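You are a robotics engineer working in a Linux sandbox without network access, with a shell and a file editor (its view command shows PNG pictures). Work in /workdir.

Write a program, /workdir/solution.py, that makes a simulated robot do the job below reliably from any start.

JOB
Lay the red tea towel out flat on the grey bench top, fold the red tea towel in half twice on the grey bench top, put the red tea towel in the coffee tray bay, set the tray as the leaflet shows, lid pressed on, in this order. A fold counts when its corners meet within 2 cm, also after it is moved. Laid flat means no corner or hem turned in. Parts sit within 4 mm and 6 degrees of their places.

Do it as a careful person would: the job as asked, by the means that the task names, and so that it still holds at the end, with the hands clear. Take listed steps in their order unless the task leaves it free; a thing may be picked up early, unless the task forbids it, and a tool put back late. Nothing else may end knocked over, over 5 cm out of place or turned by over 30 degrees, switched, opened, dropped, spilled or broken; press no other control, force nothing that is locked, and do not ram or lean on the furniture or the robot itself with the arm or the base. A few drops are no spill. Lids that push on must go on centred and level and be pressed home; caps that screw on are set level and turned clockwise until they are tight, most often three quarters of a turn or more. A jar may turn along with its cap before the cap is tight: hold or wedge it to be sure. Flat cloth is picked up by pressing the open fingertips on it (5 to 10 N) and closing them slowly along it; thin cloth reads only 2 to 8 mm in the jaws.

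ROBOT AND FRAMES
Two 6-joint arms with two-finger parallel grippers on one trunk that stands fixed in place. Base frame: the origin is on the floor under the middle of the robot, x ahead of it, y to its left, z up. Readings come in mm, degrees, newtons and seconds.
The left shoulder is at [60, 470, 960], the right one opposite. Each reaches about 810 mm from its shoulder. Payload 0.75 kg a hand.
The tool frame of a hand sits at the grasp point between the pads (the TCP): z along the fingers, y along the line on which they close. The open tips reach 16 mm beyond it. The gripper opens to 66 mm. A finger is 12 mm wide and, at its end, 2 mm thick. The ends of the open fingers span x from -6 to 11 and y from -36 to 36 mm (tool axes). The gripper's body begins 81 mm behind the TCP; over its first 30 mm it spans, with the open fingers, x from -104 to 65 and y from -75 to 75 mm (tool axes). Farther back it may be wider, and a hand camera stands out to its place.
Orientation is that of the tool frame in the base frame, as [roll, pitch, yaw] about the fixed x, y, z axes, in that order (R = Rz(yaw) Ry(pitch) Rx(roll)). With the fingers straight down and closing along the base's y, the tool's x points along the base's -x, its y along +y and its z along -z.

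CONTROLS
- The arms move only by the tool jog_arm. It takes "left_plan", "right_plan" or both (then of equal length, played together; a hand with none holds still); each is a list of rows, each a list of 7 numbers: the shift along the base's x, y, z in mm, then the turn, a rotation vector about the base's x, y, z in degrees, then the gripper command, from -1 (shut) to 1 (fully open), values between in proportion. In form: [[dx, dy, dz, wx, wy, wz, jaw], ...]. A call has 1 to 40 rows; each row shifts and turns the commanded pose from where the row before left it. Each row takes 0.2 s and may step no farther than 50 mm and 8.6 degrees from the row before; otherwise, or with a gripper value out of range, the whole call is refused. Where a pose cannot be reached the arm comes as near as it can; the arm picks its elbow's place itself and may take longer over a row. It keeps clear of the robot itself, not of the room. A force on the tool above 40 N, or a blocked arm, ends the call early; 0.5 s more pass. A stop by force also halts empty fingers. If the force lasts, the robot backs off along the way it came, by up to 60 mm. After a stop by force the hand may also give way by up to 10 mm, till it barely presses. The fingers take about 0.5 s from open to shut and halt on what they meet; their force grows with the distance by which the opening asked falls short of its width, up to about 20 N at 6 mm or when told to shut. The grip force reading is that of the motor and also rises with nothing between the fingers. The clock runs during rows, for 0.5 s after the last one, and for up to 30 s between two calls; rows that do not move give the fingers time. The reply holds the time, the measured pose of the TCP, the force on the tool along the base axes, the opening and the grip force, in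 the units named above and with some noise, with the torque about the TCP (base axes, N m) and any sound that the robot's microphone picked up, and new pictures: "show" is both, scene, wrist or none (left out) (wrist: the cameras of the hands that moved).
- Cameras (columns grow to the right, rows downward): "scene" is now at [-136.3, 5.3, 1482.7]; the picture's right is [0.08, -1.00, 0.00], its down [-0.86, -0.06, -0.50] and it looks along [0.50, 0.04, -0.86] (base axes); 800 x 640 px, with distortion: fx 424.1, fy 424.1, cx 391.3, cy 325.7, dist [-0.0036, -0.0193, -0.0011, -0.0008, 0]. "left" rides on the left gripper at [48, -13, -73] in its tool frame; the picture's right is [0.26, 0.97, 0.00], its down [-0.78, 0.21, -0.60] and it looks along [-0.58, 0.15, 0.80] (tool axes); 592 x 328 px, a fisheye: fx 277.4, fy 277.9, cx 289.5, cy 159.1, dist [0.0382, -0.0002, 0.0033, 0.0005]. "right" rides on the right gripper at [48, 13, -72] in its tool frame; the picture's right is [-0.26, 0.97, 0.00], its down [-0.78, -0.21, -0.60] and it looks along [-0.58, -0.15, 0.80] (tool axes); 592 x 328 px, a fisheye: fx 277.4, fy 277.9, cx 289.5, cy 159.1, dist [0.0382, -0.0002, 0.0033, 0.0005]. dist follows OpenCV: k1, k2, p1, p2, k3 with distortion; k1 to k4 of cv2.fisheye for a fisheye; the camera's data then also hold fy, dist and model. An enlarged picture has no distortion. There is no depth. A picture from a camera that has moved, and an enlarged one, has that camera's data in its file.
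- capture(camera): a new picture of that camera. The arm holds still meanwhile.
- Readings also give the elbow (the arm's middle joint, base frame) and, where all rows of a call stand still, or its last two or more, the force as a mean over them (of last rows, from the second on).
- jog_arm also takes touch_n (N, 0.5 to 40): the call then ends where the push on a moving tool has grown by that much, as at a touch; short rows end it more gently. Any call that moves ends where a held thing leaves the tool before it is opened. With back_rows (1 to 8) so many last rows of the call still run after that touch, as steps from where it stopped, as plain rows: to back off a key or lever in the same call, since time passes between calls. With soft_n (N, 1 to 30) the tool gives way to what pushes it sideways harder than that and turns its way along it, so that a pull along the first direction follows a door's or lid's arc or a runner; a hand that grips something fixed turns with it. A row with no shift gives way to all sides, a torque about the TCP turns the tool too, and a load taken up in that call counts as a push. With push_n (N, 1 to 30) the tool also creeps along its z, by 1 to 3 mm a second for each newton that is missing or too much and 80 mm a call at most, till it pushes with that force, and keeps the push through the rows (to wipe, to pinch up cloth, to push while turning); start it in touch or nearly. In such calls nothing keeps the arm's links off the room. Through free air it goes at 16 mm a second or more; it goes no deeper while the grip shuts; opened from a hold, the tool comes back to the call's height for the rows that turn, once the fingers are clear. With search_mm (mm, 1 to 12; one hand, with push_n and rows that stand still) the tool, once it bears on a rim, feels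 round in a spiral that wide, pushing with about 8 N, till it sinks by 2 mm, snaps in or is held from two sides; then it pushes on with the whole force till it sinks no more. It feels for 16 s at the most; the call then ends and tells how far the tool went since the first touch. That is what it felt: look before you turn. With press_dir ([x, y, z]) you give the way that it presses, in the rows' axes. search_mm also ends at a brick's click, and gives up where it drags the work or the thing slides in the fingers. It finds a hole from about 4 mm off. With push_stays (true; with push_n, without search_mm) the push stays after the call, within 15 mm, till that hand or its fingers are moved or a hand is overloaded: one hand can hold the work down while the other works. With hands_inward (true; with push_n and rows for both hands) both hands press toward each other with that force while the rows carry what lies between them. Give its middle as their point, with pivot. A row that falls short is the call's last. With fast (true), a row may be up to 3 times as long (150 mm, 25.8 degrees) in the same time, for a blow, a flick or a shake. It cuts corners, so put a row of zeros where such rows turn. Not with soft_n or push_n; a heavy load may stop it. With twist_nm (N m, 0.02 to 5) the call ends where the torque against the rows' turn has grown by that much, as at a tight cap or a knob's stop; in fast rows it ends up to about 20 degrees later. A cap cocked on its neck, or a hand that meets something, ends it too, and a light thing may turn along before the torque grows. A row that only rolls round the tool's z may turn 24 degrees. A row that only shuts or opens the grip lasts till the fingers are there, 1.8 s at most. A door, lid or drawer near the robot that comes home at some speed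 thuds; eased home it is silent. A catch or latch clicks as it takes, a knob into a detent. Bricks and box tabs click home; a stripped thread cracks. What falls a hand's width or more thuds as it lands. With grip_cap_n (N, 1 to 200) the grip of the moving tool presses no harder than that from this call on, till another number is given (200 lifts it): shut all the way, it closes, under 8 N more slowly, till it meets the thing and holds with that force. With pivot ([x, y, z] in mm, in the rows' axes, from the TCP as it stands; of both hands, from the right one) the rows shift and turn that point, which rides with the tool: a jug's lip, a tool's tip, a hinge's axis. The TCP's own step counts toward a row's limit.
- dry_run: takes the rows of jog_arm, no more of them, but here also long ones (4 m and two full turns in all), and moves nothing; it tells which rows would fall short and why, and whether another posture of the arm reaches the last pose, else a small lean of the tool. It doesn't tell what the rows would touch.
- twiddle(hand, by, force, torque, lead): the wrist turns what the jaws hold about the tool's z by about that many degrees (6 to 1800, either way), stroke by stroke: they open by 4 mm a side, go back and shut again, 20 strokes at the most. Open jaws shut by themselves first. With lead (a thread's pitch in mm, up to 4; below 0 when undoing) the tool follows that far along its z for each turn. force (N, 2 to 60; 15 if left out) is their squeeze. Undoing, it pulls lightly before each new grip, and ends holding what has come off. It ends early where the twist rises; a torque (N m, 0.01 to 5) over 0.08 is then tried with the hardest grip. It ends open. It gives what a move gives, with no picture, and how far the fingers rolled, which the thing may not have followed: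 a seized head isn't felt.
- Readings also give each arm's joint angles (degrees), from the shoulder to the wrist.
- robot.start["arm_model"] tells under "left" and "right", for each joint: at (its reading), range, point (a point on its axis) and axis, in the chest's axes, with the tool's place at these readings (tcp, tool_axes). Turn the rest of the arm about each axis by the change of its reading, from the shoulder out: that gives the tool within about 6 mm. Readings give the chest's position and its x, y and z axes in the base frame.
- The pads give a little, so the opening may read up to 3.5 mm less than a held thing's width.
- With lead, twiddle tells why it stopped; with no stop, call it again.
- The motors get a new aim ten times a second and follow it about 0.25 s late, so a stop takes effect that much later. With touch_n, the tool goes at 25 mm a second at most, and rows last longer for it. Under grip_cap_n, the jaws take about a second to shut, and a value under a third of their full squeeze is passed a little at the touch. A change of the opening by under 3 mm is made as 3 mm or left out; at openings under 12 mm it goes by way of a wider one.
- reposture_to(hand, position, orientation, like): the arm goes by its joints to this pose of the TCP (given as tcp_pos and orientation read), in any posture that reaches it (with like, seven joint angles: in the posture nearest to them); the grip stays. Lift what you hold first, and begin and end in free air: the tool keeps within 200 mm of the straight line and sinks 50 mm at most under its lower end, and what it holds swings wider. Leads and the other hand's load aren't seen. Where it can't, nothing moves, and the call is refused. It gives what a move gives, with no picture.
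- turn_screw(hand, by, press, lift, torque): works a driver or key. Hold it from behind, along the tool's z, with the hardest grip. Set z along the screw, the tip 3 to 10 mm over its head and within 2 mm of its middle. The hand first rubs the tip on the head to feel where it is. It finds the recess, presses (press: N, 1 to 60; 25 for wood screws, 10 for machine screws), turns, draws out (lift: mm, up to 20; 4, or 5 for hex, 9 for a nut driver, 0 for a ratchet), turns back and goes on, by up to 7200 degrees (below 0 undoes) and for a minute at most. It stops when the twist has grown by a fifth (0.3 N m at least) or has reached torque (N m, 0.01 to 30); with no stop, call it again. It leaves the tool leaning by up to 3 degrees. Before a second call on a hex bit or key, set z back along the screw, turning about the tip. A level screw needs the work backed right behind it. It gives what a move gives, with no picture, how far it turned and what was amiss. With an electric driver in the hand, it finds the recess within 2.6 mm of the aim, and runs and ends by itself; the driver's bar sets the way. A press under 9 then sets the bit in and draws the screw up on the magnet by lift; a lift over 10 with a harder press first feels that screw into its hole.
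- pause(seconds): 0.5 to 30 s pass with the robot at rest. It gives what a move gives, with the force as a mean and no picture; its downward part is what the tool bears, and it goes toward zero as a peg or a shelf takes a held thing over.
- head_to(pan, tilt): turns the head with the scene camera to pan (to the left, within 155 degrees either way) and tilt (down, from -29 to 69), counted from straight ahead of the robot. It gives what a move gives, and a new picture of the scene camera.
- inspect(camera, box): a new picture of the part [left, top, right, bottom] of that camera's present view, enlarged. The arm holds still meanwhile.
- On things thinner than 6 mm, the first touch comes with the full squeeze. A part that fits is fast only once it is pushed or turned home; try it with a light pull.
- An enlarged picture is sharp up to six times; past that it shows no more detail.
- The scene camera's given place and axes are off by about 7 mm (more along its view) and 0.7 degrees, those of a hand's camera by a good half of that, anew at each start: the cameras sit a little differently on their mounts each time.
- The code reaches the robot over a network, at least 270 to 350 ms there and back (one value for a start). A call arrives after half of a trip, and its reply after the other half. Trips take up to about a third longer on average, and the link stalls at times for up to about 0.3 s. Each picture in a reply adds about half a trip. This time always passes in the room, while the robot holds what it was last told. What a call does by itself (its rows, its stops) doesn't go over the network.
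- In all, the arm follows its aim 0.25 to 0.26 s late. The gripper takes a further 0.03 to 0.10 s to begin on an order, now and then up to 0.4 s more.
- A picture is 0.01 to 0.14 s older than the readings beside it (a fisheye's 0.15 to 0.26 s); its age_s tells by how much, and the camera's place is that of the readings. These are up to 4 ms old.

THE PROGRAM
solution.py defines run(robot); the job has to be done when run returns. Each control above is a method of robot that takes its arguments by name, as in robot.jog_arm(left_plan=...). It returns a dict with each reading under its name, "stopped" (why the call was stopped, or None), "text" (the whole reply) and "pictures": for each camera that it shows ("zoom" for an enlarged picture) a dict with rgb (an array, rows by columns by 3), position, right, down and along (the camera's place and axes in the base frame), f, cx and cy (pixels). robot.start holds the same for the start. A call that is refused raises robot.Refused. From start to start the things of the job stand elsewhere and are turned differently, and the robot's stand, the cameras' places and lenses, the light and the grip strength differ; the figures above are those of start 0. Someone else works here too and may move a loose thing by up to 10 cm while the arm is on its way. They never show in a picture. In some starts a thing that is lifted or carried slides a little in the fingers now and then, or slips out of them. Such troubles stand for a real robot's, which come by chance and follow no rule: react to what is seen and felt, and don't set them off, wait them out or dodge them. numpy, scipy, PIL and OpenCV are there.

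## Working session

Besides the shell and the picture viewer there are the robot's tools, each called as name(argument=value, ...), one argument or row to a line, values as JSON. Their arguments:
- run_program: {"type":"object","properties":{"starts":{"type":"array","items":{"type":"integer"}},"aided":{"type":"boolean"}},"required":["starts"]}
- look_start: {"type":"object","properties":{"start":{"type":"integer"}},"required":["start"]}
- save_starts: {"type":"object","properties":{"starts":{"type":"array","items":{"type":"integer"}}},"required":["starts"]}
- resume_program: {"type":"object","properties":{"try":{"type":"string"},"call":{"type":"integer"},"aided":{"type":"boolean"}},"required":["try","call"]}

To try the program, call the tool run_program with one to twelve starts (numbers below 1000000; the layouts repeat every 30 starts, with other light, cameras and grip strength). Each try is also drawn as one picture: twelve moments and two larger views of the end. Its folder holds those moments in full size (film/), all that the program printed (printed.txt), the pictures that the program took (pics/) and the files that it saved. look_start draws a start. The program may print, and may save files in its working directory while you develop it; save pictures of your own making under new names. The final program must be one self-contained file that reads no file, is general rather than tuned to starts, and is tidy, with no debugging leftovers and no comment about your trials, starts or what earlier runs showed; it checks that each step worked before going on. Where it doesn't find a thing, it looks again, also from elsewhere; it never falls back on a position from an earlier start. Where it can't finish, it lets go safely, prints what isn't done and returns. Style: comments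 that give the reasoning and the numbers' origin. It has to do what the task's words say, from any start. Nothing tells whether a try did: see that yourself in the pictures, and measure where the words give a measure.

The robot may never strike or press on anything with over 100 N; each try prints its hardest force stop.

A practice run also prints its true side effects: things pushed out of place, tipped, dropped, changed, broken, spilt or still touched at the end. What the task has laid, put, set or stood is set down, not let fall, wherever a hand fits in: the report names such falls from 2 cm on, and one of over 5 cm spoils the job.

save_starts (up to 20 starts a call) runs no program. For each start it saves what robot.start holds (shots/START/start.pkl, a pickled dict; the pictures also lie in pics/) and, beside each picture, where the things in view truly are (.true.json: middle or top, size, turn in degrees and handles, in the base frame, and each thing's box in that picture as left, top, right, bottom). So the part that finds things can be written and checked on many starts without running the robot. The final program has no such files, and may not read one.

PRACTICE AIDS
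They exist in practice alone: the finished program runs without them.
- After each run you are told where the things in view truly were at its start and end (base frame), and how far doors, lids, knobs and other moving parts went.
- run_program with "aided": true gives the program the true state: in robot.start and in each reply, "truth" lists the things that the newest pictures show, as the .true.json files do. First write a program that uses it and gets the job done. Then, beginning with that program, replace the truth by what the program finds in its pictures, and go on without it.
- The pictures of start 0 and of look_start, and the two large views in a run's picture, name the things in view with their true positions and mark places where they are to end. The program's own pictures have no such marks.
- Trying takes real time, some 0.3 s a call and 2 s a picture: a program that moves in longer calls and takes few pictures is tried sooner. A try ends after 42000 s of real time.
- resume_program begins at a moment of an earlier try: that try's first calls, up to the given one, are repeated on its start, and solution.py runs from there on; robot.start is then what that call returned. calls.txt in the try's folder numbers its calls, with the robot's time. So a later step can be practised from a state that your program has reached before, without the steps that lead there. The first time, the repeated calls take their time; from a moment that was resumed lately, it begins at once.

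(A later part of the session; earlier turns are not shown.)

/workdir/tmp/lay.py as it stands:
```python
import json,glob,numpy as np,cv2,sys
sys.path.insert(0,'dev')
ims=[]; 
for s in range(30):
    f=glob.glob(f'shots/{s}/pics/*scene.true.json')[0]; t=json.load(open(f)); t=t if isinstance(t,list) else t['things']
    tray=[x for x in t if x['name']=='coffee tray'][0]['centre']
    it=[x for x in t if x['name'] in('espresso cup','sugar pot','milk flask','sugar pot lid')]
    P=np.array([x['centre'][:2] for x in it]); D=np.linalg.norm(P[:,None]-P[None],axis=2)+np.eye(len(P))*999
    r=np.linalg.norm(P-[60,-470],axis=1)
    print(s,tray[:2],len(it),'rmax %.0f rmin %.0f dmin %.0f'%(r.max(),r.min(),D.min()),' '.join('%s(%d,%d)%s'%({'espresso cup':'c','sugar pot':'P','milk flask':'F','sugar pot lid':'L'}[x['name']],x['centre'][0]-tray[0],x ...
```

```bash
cd /workdir/dev; cat lay.py
```

```text
def quad(s):
    c=sorted(s.corners,key=lambda c:c.point[0]); n=sorted(c[:2],key=lambda c:-c.point[1]); f=sorted(c[-2:],key=lambda c:-c.point[1])
    return [k.point for k in (n[0],n[1],f[0],f[1])]
def fit(a,tip,R):
    for lean in range(0,60,3):
        Q=leaning(R,toward(a.bearing(tip)),lean); p=tip-Q@TIPS
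        if a.reaches(p,Q): break
    return p,Q
def drag(b,a,spot,shift,push=3):
    R=leaning(down(a.bearing(spot)+180),toward(a.bearing(spot)),10); p=at_height(spot,BENCH+3)-TIP*R[:,2]
    a.move(*travel(a,p+25*UP,R),width=0,step=45); a.go(p+8*UP,R,step=10)
    a.rows([[0,0,0,0,0,0,-1]]*8,push_n=push,press_dir=[0,0,-1])
    n=int(np.linalg.norm(shift)/3)+1
    a.rows([[*(shift/n),0,0,0,-1]]*n,push_n=push,press_dir=[0,0,-1])
    a.go(a.p+40*UP); park(b,a)
def near(b,p):
    C=corners(b); return flat(C[np.argmin(np.hypot(*(C-p)[:,:2].T))])
def diag(c,u,v,outer=12,width=38,ang=45):
    h=Hem(c,u,v); mid=unit(h.leg+h.other_leg); h.inward=unit(np.sin(np.radians(ang))*h.leg+np.cos(np.radians(ang))*h.other_leg); h.width=width; h.offset=mid*outer+h.inward*(width/2); return h
class Pair:
    def __init__(s,b,span,h0=None):
        s.b=b; s.A=(b.left,b.right); s.span=span; s.h0=heading(tips(b.left)-tips(b.right)) if h0 is None else h0; s.R={a:a.R for a in s.A}
    def pose(s,a,tip,h,lean): return fit(a,tip,leaning(about_z(h-s.h0)@s.R[a],toward(h-90),lean))
    def go(s,*pts,**k):
        s.b.move({a:[s.pose(a,c+a.side*s.span/2*toward(h),h,lean) for c,h,lean in pts] for a in s.A},**k)
    def each(s,T,h,*ds,**k):
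        s.b.move({a:[s.pose(a,T[a]+d,h,lean) for d,lean in ds] for a in s.A},**k)
def slew(b,frm,to,push=3):
    """two-hand press-drag; frm/to = {arm: point}"""
    A=list(frm); R={a:leaning(down(a.bearing(frm[a])+180),toward(a.bearing(frm[a])),15) for a in A}
    def pose(a,p,z): return fit(a,at_height(p,z),about_z(a.bearing(p)-a.bearing(frm[a]))@R[a])
    b.move({a:travel(a,*pose(a,frm[a],775)) for a in A},width=0,step=45); b.move({a:[pose(a,frm[a],752)] for a in A},step=10)
    opt=dict(push_n=push,press_dir=[0,0,-1])
    b.call('jog_arm',**{a.name+'_plan':still(a,8) for a in A},**opt)
    for a in A: st(a,'pressed')
    c0,c1=[sum(x.values())/2 for x in (frm,to)]; h0,h1=[heading(x[A[0]]-x[A[1]]) for x in (frm,to)]; half=dist(*frm.values())/2+3
    for k in range(3):
        b.move({a:[pose(a,c0+(c1-c0)*t+(1 if a is A[0] else -1)*half*toward(h0+(h1-h0)*t),tips(a)[2]) for t in (k+np.array([1,2,3])/3)/3] for a in A},step=4,**opt); b.call('capture',camera='scene'); pt(b)
        for a in A: st(a,'  ')
    b.move({a:[(a.p+45*UP,None)] for a in A},step=12)

def rel(b,a):
    b.call('capture',camera='scene'); C=corners(b); d=C[np.argsort(np.linalg.norm(C-a.tips,axis=1))[0]]-a.tips; return d
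def slay(b,H,shifts,width,length,c,lean=40,th=90,h0=90,last=25):
    l,r=b.left,b.right; e=toward(th); n=toward(th-90); P=Pair(b,width-H[l].along-H[r].along-2,h0); m=flat(l.tips+r.tips)/2; hang=length-H[l].depth; u=toward(h0-90)
    P.go((m+20*u+800*UP,h0,0),(m+0.35*length*u+(740+0.75*hang)*UP,h0,0),(c-40*n+(hang+35)*UP,th,0),step=30); st(l); st(r); b.call('pause',seconds=0.5); b.zoom(vec(430,0,900),400); pt(b,'hang')
    if not (holding(l) and holding(r)): return
    P.go(*[(c+s*n+z*UP,th,k) for s,z,k in ((-65,hang+18,0),(45,hang-27,5),(length/2,length/2,15))],step=12); st(l); st(r); v=b.zoom(c+60*n,260); pt(b,'laid'); L('call',_n[0])
    T={}
    for a in (l,r):
        t=Hem(c+a.side*width/2*e,-a.side*e,n,H[a].along); t.corner=t.seen(v,55); T[a]=t; L('   scene',t.corner,'+shift',t.corner+shifts[a]); t.corner=t.corner+shifts[a]
    def goal():
        u=unit(T[l].corner-T[r].corner)
        return {a:at_height(T[a].corner-a.side*(H[a].along+1)*u+H[a].depth*np.cross(u,UP),740) for a in (l,r)}
    P.each(goal(),th,(0.6*length/2*n+0.72*length/2*UP,15),step=12)
    for s,z,k in ((45,75,lean),(14,40,lean),(0,last,lean)):
        P.each(goal(),th,(s*n+z*UP,k),step=9)
        for a in (l,r): p=T[a].seen(a.look(),25); L('   hand',p,'tips',a.tips); T[a].corner=p
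        pt(b)
    b.zoom(c+60*n,260); pt(b); L('call',_n[0])
    if not (holding(l) and holding(r)): return
    b.move({a:[(a.p,None)] for a in (l,r)},width=34); b.call('pause',seconds=0.5)
    b.move({a:[(a.p-50*a.R[:,2],None)] for a in (l,r)},step=12); park(b,l,r); return True
def flip(b,H,T,width,length,c,lean=35,th=90,h0=90,last=25,lift=None):
    """hybrid flip away from the robot; c = middle of the open edge; T = far corners now (arm frames)"""
    l,r=b.left,b.right; e=toward(th); n=toward(th+90); P=Pair(b,width-H[l].along-H[r].along-2,h0); m=flat(l.tips+r.tips)/2; rad=length/2-H[l].depth; f=c+length/2*n
    P.go((m+790*UP,h0,0),((m+flat(f))/2+10*n+(740+0.7*rad)*UP,(h0+th)/2,-lean*.3),(f+15*n+(lift or rad+12)*UP,th,-lean*.6),step=12); st(l); st(r); v=b.zoom(c+60*n,300); pt(b,'lifted'); L('call',_n[0])
    if not (holding(l) and holding(r)): return
    P.go((f-5*n+rad*UP,th,-lean*.8),(f-0.5*rad*n+0.82*rad*UP,th,-lean),step=12); v=b.zoom(c+60*n,300); pt(b)
    C=corners(b); C=C[np.argsort(C[:,2])[:2]]; C=C[np.argsort(-C@e)]
    if width<200: C=np.array([C.mean(0)+width*e,C.mean(0)])
    T={a:Hem(C[i]+T[a],-a.side*e,n,H[a].along) for i,a in enumerate((l,r))}
    def goal():
        u=unit(T[l].corner-T[r].corner)
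        return {a:at_height(T[a].corner-a.side*(H[a].along+1)*u-H[a].depth*np.cross(u,UP),740) for a in (l,r)}
    for s,z in ((0.28*rad,0.62*rad),(10,42),(0,last)):
        P.each(goal(),th,(s*n+z*UP,-lean),step=9)
        for a in (l,r): p=T[a].seen(a.look(),25); L('   hand',p,'tips',a.tips); T[a].corner=p
        pt(b)
    b.zoom(c+60*n,260); L('call',_n[0])
    if not (holding(l) and holding(r)): return
    b.move({a:[(a.p,None)] for a in (l,r)},width=34); b.call('pause',seconds=0.5); l.look(); r.look(); pt(b,'open')
    b.move({a:[(a.p-50*a.R[:,2],None)] for a in (l,r)},step=12); park(b,l,r); return True
def pinch2(bot,hems,Rs=None,push=6,thick=0.2,sweep=1.0,bias=0.0):
    Rs = dict(Rs) if Rs else {arm: upright(arm, hem.spot, hem.inward) for arm, hem in hems.items()}
    def over(arm, height, tilt=0):
        R = leaning(Rs[arm], hems[arm].inward, tilt)
        return at_height(hems[arm].spot, height) - R @ TIPS, R
    bot.move({arm: travel(arm, *over(arm, BENCH + 40, -9)) for arm in hems}, width=FULL_WIDTH, step=45)
    shifts, touch, slope = {}, {}, {}
    for arm, hem in hems.items():
        ok=arm.calibrate(); L('   calibrated',ok,arm.camera_error)
        shifts[arm] = hem.seen(arm.look(), 30) - hem.corner; L('   coarse',shifts[arm])
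        hem.corner = hem.corner + shifts[arm]
    for arm, hem in hems.items():
        arm.move(over(arm, BENCH + 25, -9), over(arm, BENCH + 12, -9), step=12, width=hem.width + 6)
        level_fingers(arm, hem.inward); L('   level %.1f'%(rotation_vector(arm.R@Rs[arm].T)@np.cross(hem.inward,UP)),tips(arm))
        Rs[arm], touch[arm] = arm.R, tips(arm)[2]
        slope[arm] = arm.R[2, 1] * flat(arm.R[:, 1])
        arm.move((arm.p + 20 * UP, None), over(arm, touch[arm] + 14), step=12, width=hem.width)
    for arm, hem in hems.items():
        centre = tips(arm); c0=hem.corner
        hem.corner = hem.seen(arm.look(), 25, lambda p: touch[arm] + (p - centre) @ slope[arm]); L('   fine',hem.corner-c0)
        arm.settle(*over(arm, touch[arm] + 6), step=8); L('   off aim',arm.p-over(arm,touch[arm]+6)[0])
    L('call',_n[0]); plans={}
    for arm, hem in hems.items():
        widths = np.append(np.linspace(arm.width, 12, 7), [0, 0, 0])
        rolls = np.diff(np.degrees(thick / np.maximum(widths, 14))); rolls[0] += bias
        plans[arm.name+'_plan']=still(arm, 8) + [[*(sweep * less / 2 * hem.inward), *(roll * np.cross(hem.inward, UP)), jaw_for(width)] for less, roll, width in zip(-np.diff(widths), rolls, widths[1:])]
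        arm.jaw=-1
    bot.call('jog_arm',**{k:np.array(v).tolist() for k,v in plans.items()},push_n=push,press_dir=[0,0,-1])
    for arm in hems: st(arm,'closed'); arm.look()
    bot.move({arm:[(arm.p+40*UP,None)] for arm in hems},step=8)
    for arm in hems: st(arm,'raised'); arm.look()
    return shifts if all(map(holding,hems)) else None
def votes_of(view):
    cloth=red(view); light=view.rgb.max(2); bare=(light>0.4*np.percentile(light,90))&(cloth==0)
    return cloth.astype(np.float32)-cv2.erode(bare.astype(np.uint8),np.ones((3,3),np.uint8))
def plan(view,votes,centre,u,na,nb):
    a,b=np.mgrid[-na:na+1,-nb:nb+1]; uv=view.pixel(at_height(centre,BENCH+2)+a[...,None]*u+b[...,None]*np.cross(UP,u)).astype(np.float32)
    return cv2.remap(votes,uv[...,0],uv[...,1],cv2.INTER_LINEAR)
def find_end(view,centre,h,width,reach=60,swing=24):
    """middle and outward heading of a free end"""
    votes=votes_of(view); w=int(width/2); a,b=np.mgrid[-55:56,-w-10:w+11]
    out=np.maximum(a,abs(b)-width/2); T=(np.where(abs(out)<10,-np.sign(out),0)).astype(np.float32); best=(-1e9,)
    for t in np.arange(-swing,swing+.1,1):
        u=toward(h+t); _,s,_,(j,i)=cv2.minMaxLoc(cv2.matchTemplate(plan(view,votes,centre,u,55+reach,w+10+reach),T,cv2.TM_CCORR))
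        if s>best[0]: best=(s,centre+(i-reach)*u+(j-reach)*np.cross(UP,u),h+t)
    L('   end %.2f'%(best[0]/abs(T).sum()),best[1],best[2]); return best[1:]
def crease(view,end,h,width,half):
    u=toward(h); M=plan(view,votes_of(view),end-half*u,u,60,int(width/2)); n=M.shape[1]
    return [half+60-int(np.argmin(M[:,k].sum(1).cumsum())) for k in (slice(n-45,n-15),slice(15,45))]
def flip2(b,H,sh,width,length,F,hf,hold,lean,loop,last=24,span=None):
    l,r=b.left,b.right; A=(l,r); u=toward(hf); P=Pair(b,span or dist(l.tips,r.tips)); h0=P.h0; m=flat(l.tips+r.tips)/2; half=length/2; rad=half-hold; th=hf+90; shift=(sh[l]+sh[r])/2; L('span',P.span,h0)
    P.go((m+790*UP,h0,0),((m+flat(F))/2+(740+0.7*rad)*UP,(h0+th)/2,-lean*.3),(F+(rad+67)*UP,th,-lean*.6),(F-25*u+(rad+12)*UP,th,-lean*.8),(F-28*u+(rad-22)*UP,th,-lean*.8),step=14); st(l); st(r); v=b.zoom(F+half/2*u,300); pt(b,'apex'); L('call',_n[0])
    if not (holding(l) and holding(r)): return
    end,h=find_end(v,F+half*u-shift,hf,width); u=toward(h); e=toward(h+90); th=h+90; L('   B',crease(v,end,h,width,half),'want',half-loop)
    z=0.55*rad; mid=end+shift+(H[r].along-H[l].along)/2*e; g=vec(-5,-5)
    at=lambda g:{a:mid+a.side*P.span/2*e+(g[i]-hold)*u for i,a in enumerate(A)}
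    P.each(at(g),th,(-0.85*rad*u+0.8*rad*UP,-lean),step=12)
    for k in range(4):
        P.each(at(g),th,(-z*u+z*UP,-lean),step=9); v=b.zoom(F+half/2*u,240); B=np.array(crease(v,end,h,width,half)); L('   g',g,'B',B,l.tips,r.tips); pt(b)
        over=B-(half-loop)
        if over.max()<2.5: break
        g=g+np.clip(1.4*over,0,18)
    P.each(at(g),th,(-52*u+55*UP,-lean),step=9)
    T={a:Hem(end+sh[a]+a.side*width/2*e,-a.side*e,-u,H[a].along) for a in (l,r)}
    for s,z in ((24,38),(9,last)):
        for a in (l,r): p=T[a].seen(a.look(),25); L('   hand',p-T[a].corner,'tips',a.tips); T[a].corner=p
        extra=(width-H[l].along-H[r].along-P.span)/2
        P.each({a:at_height(T[a].corner-a.side*(H[a].along+extra)*e-hold*u,740) for a in (l,r)},th,(-s*u+z*UP,-lean),step=9); v=b.zoom(F+half/2*u,220); L(z,'   B',crease(v,end,h,width,half)); pt(b)
    L('call',_n[0]); l.look(); r.look()
    if not (holding(l) and holding(r)): return
    b.move({a:[(a.p,None)] for a in (l,r)},width=16); b.call('pause',seconds=0.5); pt(b,'open')
    b.move({a:[fit(a,a.tips+d,a.R) for d in (25*u-6*UP,55*u-8*UP,60*u+30*UP)] for a in (l,r)},step=8); pt(b); park(b,l,r); v=b.zoom(F+half/2*u,200); L('   B',crease(v,end,h,width,half)); return True
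```

```bash
cd /workdir/dev; cat crock.py
```

```text
# ---------------------------------------------------------------------------
# Setting the tray
# ---------------------------------------------------------------------------

# How far below its top the fingertips reach on each shape, its width there, and the opening that clears it.
GRIPS = {CUP: (25, 53, 66), POT: (25, 50, 66), FLASK: (23, 38, 60), LID: (12, 18, 40)}


def hand_balls(width):
    """Balls (x, y, z, radius) in tool axes that cover the fingers, the body, the camera and its housing."""
    fingers = [(4, side * (width / 2 + out), z, r) for side in (-1, 1)
               for out, z, r in ((1, 12, 4), (3, -4, 7), (7, -25, 11), (14, -50, 16))]
    return vec(*fingers, (0, 50, -100, 26), (0, -50, -100, 26), (52, 13, -78, 18), (-85, 0, -115, 32), (-45, 0, -110, 28))


def clearance(arm, p, R, width, items, leaflet):
    """The least gap between the hand and the crockery, the leaflet, or the robot's own platform and turntable."""
    balls = hand_balls(width)
    centres = p + balls[:, :3] @ R.T
    sheet = (centres - at_height(leaflet, BENCH)) @ about_z(leaflet[2])
    gaps = [np.maximum(centres[:, 0] - PLATFORM[0], centres[:, 2] - PLATFORM[1]),
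            np.hypot(*(centres - arm.shoulder)[:, :2].T) - 125,
            np.maximum(sheet @ np.cross(LEAFLET_SLOPE, vec(0, 1, 0)), abs(sheet[:, 1]) - 210)]
    for item in items:
        above = (centres - item.top) @ item.axis
        aside = np.linalg.norm(np.cross(centres - item.top, item.axis), axis=1) - item.shape.radius
        gaps.append(np.where(above > 0, np.hypot(above, aside.clip(0)), aside))
    return float((np.min(gaps, 0) - balls[:, 3]).min())


def grip_pose(item, side, lean):
    """The fingers on either side of a thing's top, leaning toward the camera's side so that it looks straight in."""
    R = turn(np.cross(UP, item.axis), item.tilt) @ leaning(down(side), toward(side), lean)
    half = GRIPS[item.shape][0] / 2
    return item.top - half * item.axis - R @ (TIPS - vec(0, 0, half)), R


def plan_grip(arm, item, goal, others, leaflet):
    """One lean for both taking and setting down, and the camera's side for each, leaving the most room."""
    def choices(thing, lean, width):
        for off in (-100, -80, -60, -40, -20, 20, 40, 60, 80, 100):
            side = arm.bearing(thing.top) + off
            p, R = grip_pose(thing, side, lean)
            if all(arm.reaches(p + shift, R) for shift in (25 * toward(side - off), 70 * UP)):
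                yield min(clearance(arm, p, R, width, others, leaflet), 9) - 0.01 * abs(off), side, off
    _, width, opening = GRIPS[item.shape]
    plans = [(take + put - 0.05 * abs(lean - 20) - (a * b < 0), lean, first, second)
             for lean in range(0, 41, 5) for puts in [list(choices(goal, lean, width + 9))]
             for take, first, a in choices(item, lean, opening) for put, second, b in puts]
    L('   plan',np.array(max(plans)) if plans else None)
    return max(plans)[1:] if plans else None


def take(bot, arm, item, side, lean):
    """Grip a piece of crockery. Returns it in tool axes, or None if it was not there or not caught."""
    _, width, opening = GRIPS[item.shape]
    p, R = grip_pose(item, side, lean)
    high = 65 * item.axis + 10 * toward(side)
    arm.move(*travel(arm, p + high, R, 900), width=FULL_WIDTH, step=45)
    arm.calibrate()
    edges = Edges(arm.look())
    poses = item.pose + lattice(range(-39, 40, 3), range(-39, 40, 3), (-10, 0, 10), [0], [0])
    first = max((Item(item.kind, pose).fitted(edges, [2, 2, 4, 3, 3], 1) for pose in peaks(item.shape.score(edges), poses, 5, 4, 2)),
                key=lambda found: found.score)
    L('   first %.2f'%first.score,first.pose-item.pose,arm.camera_error); show(edges.view,first)
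    if first.score < 0.25 or dist(first.top, item.top) > 35:
        return None
    # The hand's true lean is some degrees off its reading, so the thing seems to drift as the hand comes down.
    # Two looks measure that drift and tell where it will end.
    p, before = p + first.top - item.top, arm.p
    low = 27 if item.shape is LID else 33
    arm.settle(p + low * item.axis, R, within=2.5, step=12, width=opening)
    edges = Edges(arm.look())
    second = first.fitted(edges, [2.5, 2.5, 2.5, 3, 3], 3)
    L('   second %.2f'%second.score,second.pose-first.pose); show(edges.view,second)
    if second.score < 0.25:
        return None
    drift = np.clip(flat(second.top - first.top) / ((before - arm.p) @ item.axis), -0.1, 0.1)
    p = p + second.top - first.top + low * drift
    arm.settle(p + (low - 5) * item.axis, R, within=1.5, tries=2, step=8)
    if arm.go(p, R, step=6, touch_n=12)["stopped"] and arm.p[2] > p[2] + 6:
        arm.go(arm.p + 50 * UP, step=12)
        return None
    L('   at grip',arm.p-p); arm.look()
    arm.grip(width + 4)
    arm.grip(0); st(arm,'gripped')
    if abs(arm.width - width) > 6:
        arm.grip(opening)
        arm.go(arm.p + 50 * UP, step=12)
        return None
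    return [(item.top - grip_pose(item, side, lean)[0]) @ R, item.axis @ R]


class Sight:
    """Where a hand truly is among the things that the scene camera has mapped."""

    def __init__(self, arm):
        self.arm, self.offset, self.twist = arm, np.zeros(3), np.eye(3)
        self.sure = False

    p = property(lambda self: self.arm.p + self.offset)
    R = property(lambda self: self.twist @ self.arm.R)

    def _true(self, view):
        view = copy.copy(view)
        view.position, view.axes = self.p + self.twist @ (view.position - self.arm.p), self.twist @ view.axes
        return view

    def look(self, curves, centre):
        """Take a picture, match mapped curves to it, and return it with the camera's true pose."""
        taken = self.arm.look()
        edges = Edges(self._true(taken))
        doubt = vec(2, 2, 2, 0.6, 0.6, 0.6) if self.sure else vec(10, 10, 7, 2.5, 2.5, 2.5)

        def score(errors, blur):
            spin = Rotation.from_rotvec(errors[:, 3:], degrees=True).as_matrix()
            moved = (curves - centre) @ spin.swapaxes(1, 2)[:, None] + centre + errors[:, None, None, :3]
            return edges.support(moved, blur) - 0.003 * ((errors / doubt) ** 2).sum(1)
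        best = max((refine(score, np.zeros(6), doubt * reach, 8 * reach if not self.sure else 2) for reach in (0.25, 0.5, 1, 1, 1.5)[:2 if self.sure else 5]),
                   key=lambda r: r[1])
        for _ in range(5):
            best = max(best, refine(score, best[0], np.minimum(doubt, (2, 2, 5, 2, 2, 0.7)), 2), key=lambda r: r[1])
        error, merit = best
        back = Rotation.from_rotvec(-error[3:], degrees=True).as_matrix()
        self.offset, self.twist = centre + back @ (self.p - centre - error[:3]) - self.arm.p, back @ self.twist
        self.sure, edges.view = merit > 0.19, self._true(taken)
        L('   sight %.2f'%merit,self.offset,rotation_vector(self.twist))
        return edges

    def go(self, p, R, **how):
        self.arm.settle(p - self.offset, self.twist.T @ R, **how)


def lower(sight, foot, seat, entry):
    """Let a held piece down until it bears, and return how high its foot then is above the seat.

    Shoulder and elbow stick whenever they reverse, so they only ever go on down; the wrist steers."""
    arm, idle = sight.arm, 0.0
    for _ in range(30):
        error = seat - sight.p - sight.R @ foot
        height, before = -error[2], arm.p[2]
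        aside = 0.8 * flat(error) * (height > entry - 3)
        drop = 0 if height < entry + 7 and np.linalg.norm(aside) > 1 else 4
        lever = arm.R @ (foot + vec(0, 0, HAND))
        spin = np.cross(lever, aside) / (lever @ lever)
        arm.rows([[*(np.cross(spin, HAND * arm.R[:, 2]) - drop * UP), *np.degrees(spin), arm.jaw]] + still(arm, 1))
        sunk = before - arm.p[2]
        idle = 0 if sunk > 3 or height > entry + 5 else max(0, idle + drop - sunk)
        _t.append('%.0f:%.1f'%(height,np.linalg.norm(error[:2])))
        if idle > (5 if height < 3.5 else 9 if height > entry - 2 else 14) or arm.force[2] > 18:
            break
    arm.slack[1], arm.strain[1] = 1, np.degrees(idle / dist(arm.p, arm.shoulder))
    return (sight.p + sight.R @ foot - seat)[2]
_t=[]

def put(bot, sight, held, goal, side, lean, tray, others):
    """Carry the held piece over its place, line it up by both cameras, and lower it in. False if it was lost."""
    arm, shape = sight.arm, goal.shape
    depth, width, opening = GRIPS[shape]
    p, R = grip_pose(goal, side, lean)
    over = p[2] + max([TRAY_RIM] + [other.top[2] for other in others]) + 16 - goal.foot[2]
    arm.move(*travel(arm, at_height(p, over), R, over), step=22, twist=6)
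    inside = [other for other in others if min(dist(ring, other.foot) for ring in placed(RINGS, tray)) < 10]
    free = [edges for ring, edges in zip(RINGS, RING_EDGES) if all(dist(placed(ring, tray), other.foot) > 30 for other in inside)]
    curves = np.concatenate([placed(np.concatenate([TRAY_WALLS, TRAY_FOOT, *free]), tray)]
                            + [other.shape.outline(other.pose[None], sight.p + 80 * UP)[0] for other in inside])
    entry = 7 if shape is LID else RING_TOP - TRAY_FLOOR
    top, axis = held
    for attempt in range(7):
        if arm.width < width - 8:
            return False
        edges = sight.look(curves, goal.foot)
        item = goal.moved(sight.p + sight.R @ top, sight.R @ axis); g=item.pose
        item = max((item.fitted(edges, reach * vec(2.5, 2.5, 2.5, 3, 3)) for reach in (1, 2.5)), key=lambda one: one.score); show(edges.view,item,curves); h=item
        if attempt:
            aside = item.fitted(Edges(bot.zoom(item.top - 20 * UP, 110)), [1.2, 1.2, 1.2, 2, 2], 3)
            item = Item(item.kind, (item.pose + aside.pose) / 2); L('   hand %.2f scene %.2f'%(h.score,aside.score),h.pose-g,aside.pose-h.pose); tr(bot,item,goal)
        top, axis = (item.top - sight.p) @ sight.R, item.axis @ sight.R
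        R = turn(np.cross(item.axis, UP), item.tilt) @ sight.R
        p = goal.top - R @ top
        if not attempt:
            sight.go(at_height(p, sight.p[2]), R, tries=1, step=12)
        if not attempt or item.tilt > 1.5 or dist(item.foot, goal.foot) > 4:
            sight.go(p + (entry + 16) * UP, R, within=3, tries=2, step=12)
        if attempt:
            height = lower(sight, top - shape.height * axis, goal.foot + 2.2 * (attempt > 2) * toward(90 * attempt), entry)
            L(_n[0],'  down %.1f'%height,' '.join(_t)); _t.clear(); bot.call('capture',camera='scene'); tr(bot,goal.moved(sight.p + sight.R @ top, sight.R @ axis),goal)
            if height < (5.5 if shape is LID else 5):
                break
            arm.move((arm.p + 28 * UP, None), (arm.p + 18 * UP, None), step=8)
            sight.sure = attempt % 2 == 1 or shape is LID
    arm.grip(width + 10)
    arm.go(arm.p + (30 if shape is LID else 60) * UP, step=12)
    return True


def press_lid(sight, goal):
    """Press the knob with the shut fingertips: 25 N seat any lid, and the joints' friction takes about 7 more."""
    arm, R = sight.arm, sight.R
    arm.grip(0)
    tip = min((vec(x, 0, TIP) for x in (0, 8)), key=lambda tip: (R @ tip)[2])
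    sight.go(goal.top - R @ tip + 14 * UP, R, within=3, tries=2, step=8)
    h=lower(sight, tip, goal.top, 2); L('   touch %.1f'%h,' '.join(_t),arm.force); _t.clear()
    for _ in range(12):
        if not arm.load(-5 * UP + 0.8 * flat(goal.top - sight.p - sight.R @ tip)) or arm.force[2] > 33.5:
            break
    L('   press',sight.p+sight.R@tip-goal.top,arm.force); arm.bot.call('capture',camera='scene'); tr(arm.bot,goal,goal)
    arm.move((arm.p, None), (arm.p + 50 * UP, None), step=12)


def stand_clear(bot, arm):
    p = vec(300, 700 * arm.side, 1040)
    arm.move(*travel(arm, p, down(arm.bearing(p) + 90 * np.sign(wrap(heading(arm.R[:, 0]) - arm.bearing(arm.p)))), 930), step=48, twist=8.4)


def find_tray(bot, near):
    edges = Edges(bot.zoom(at_height(near, RING_TOP), 290))
    return search(edges, TRAY_EDGES, near + lattice(range(-112, 113, 7), range(-112, 113, 7), range(-12, 13, 3)), [4, 4, 1.5])


def calibrate_scene(bot, tray):
    """Put the scene camera right along its view, where its error is largest, by the tray's known size."""
    edges = Edges(bot.zoom(at_height(tray, RING_TOP), 260))
    ray = unit(at_height(tray, RING_TOP) - edges.view.position)
    def score(poses, blur):
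        return edges.support(placed(TRAY_EDGES, poses[:, :3]) - poses[:, 3, None, None, None] * ray, blur)
    pose, m = max((refine(score, [*tray, 0], [5, 5, 1, 12]) for _ in range(3)), key=lambda r: r[1])
    bot.scene_error[:3] += pose[3] * ray @ edges.view.axes; L('scene',pose,'%.2f'%m)
    return pose[:3]


def place_of(kind, ring, tray):
    """A piece as it is to stand in a ring; the lid's plug goes 7.8 mm into the pot."""
    height = SHAPES[kind].height + (POT.height - 7.8) * (kind == "lid")
    return Item(kind, [*placed(RINGS[ring] + height * UP, tray), 0, 0])


def sweep(arm, tray, kind):
    """Look for a piece from above with the hand's camera, for when others hide it from the head."""
    found = []
    for spot in tray[:2] + vec((-90, -290), (110, -290), (110, -420), (-90, -420), (0, -110)):
        side = arm.bearing(spot) + 60
        R = leaning(down(side), toward(side), 36)
        arm.move(*travel(arm, at_height(spot, 900) - 48 * R[:, 0] + 72 * R[:, 2], R, 900), width=FULL_WIDTH, step=45)
        found += [item for item in survey(arm.look(), spot, (150, 150), [kind]) if item.score > 0.35]
    return found


def set_piece(bot, sight, goal, done, tray, leaflet, item, loose):
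    """Move one piece to its place. Tells whether the hand got hold of it."""
    arm = sight.arm
    plan = plan_grip(arm, item, goal, loose + done, leaflet)
    held = plan and take(bot, arm, item, plan[1], plan[0])
    if held:
        if put(bot, sight, held, goal, plan[2], plan[0], tray, loose + done):
            if goal.shape is LID:
                press_lid(sight, goal)
        else: L('LOST'); bot.call('capture',camera='scene'); L([x for x in bot.now.get('truth',[]) if x['name'][:5] in ('espre','sugar','milk ')])
    stand_clear(bot, arm)
    return bool(held)


def seen_near(bot, guess):
    """The piece that the head sees close to where one is expected, or None."""
    edges = Edges(bot.zoom(guess.top - 20 * UP, 110))
    found = guess.fitted(edges, [3, 3, 1.5, 4, 4], 4); L('   seen %.2f'%found.score,found.pose-guess.pose); show(edges.view,found)
    return found if found.score > 0.3 and looks_like(guess.kind, edges.view, found.top) else None


def sits(item, goal):
    return item is not None and dist(item.top, goal.top) < 3.6 and item.tilt < 5


def set_tray(bot, tray, leaflet):
    arm = bot.right
    stand_clear(bot, arm)
    bot.call("head_to", pan=-18, tilt=50)
    tray = calibrate_scene(bot, find_tray(bot, tray)[0])
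    kinds, _ = read_leaflet(bot.zoom(placed(on_plan(BAY), leaflet), 130), leaflet)
    steps = [(kind, ring) for ring, kind in enumerate(kinds)]
    steps.insert(kinds.index("sugar pot") + 1, ("lid", kinds.index("sugar pot")))
    sight = Sight(arm)
    for count, (kind, ring) in enumerate(steps):
        item, vain = None, []
        for attempt in range(6):
            goal, done = place_of(kind, ring, tray), [place_of(*step, tray) for step in steps[:count]]
            middle = tray[:2] + (20, -250)
            items = survey(bot.zoom(at_height(middle, 780), 300), middle, (290, 250), SHAPES); L(_n[0],kind,'=====',tray,' '.join('%s%.2f'%(i.kind[:2],i.score) for i in items))
            items = [other for other in items if all(dist(other.top, set_.top) > 20 for set_ in done)]
            if item is None:
                fresh = lambda found: [one for one in found if one.kind == kind and all(dist(one.top, spot) > 20 for spot in vain)]
                item = min(fresh(items), key=lambda one: dist(one.top, goal.top) + 1000 * (one.score < 0.35), default=None)
                if item is not None:
                    item = seen_near(bot, item) or item
                else:
                    item = max(fresh(one for one in sweep(arm, tray, kind) if all(dist(one.top, set_.top) > 35 for set_ in done)),
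                               key=lambda one: one.score, default=None); L('   SWEEP',item and (item.score,item.pose))
            if item is None:
                vain = []
                stand_clear(bot, arm)
                continue
            sight.sure = kind == "lid" and attempt == 0
            if not set_piece(bot, sight, goal, done, tray, leaflet, item, [o for o in items if dist(o.top, item.top) > 25 and o.score > 0.35]):
                vain.append(item.top); L('   VAIN')
            tray = find_tray(bot, tray)[0]
            item = seen_near(bot, place_of(kind, ring, tray)); item and tr(bot,item,place_of(kind, ring, tray))
            if sits(item, place_of(kind, ring, tray)):
                break
        else:
            L('FAILED'); return
    L('ALL DONE')
```

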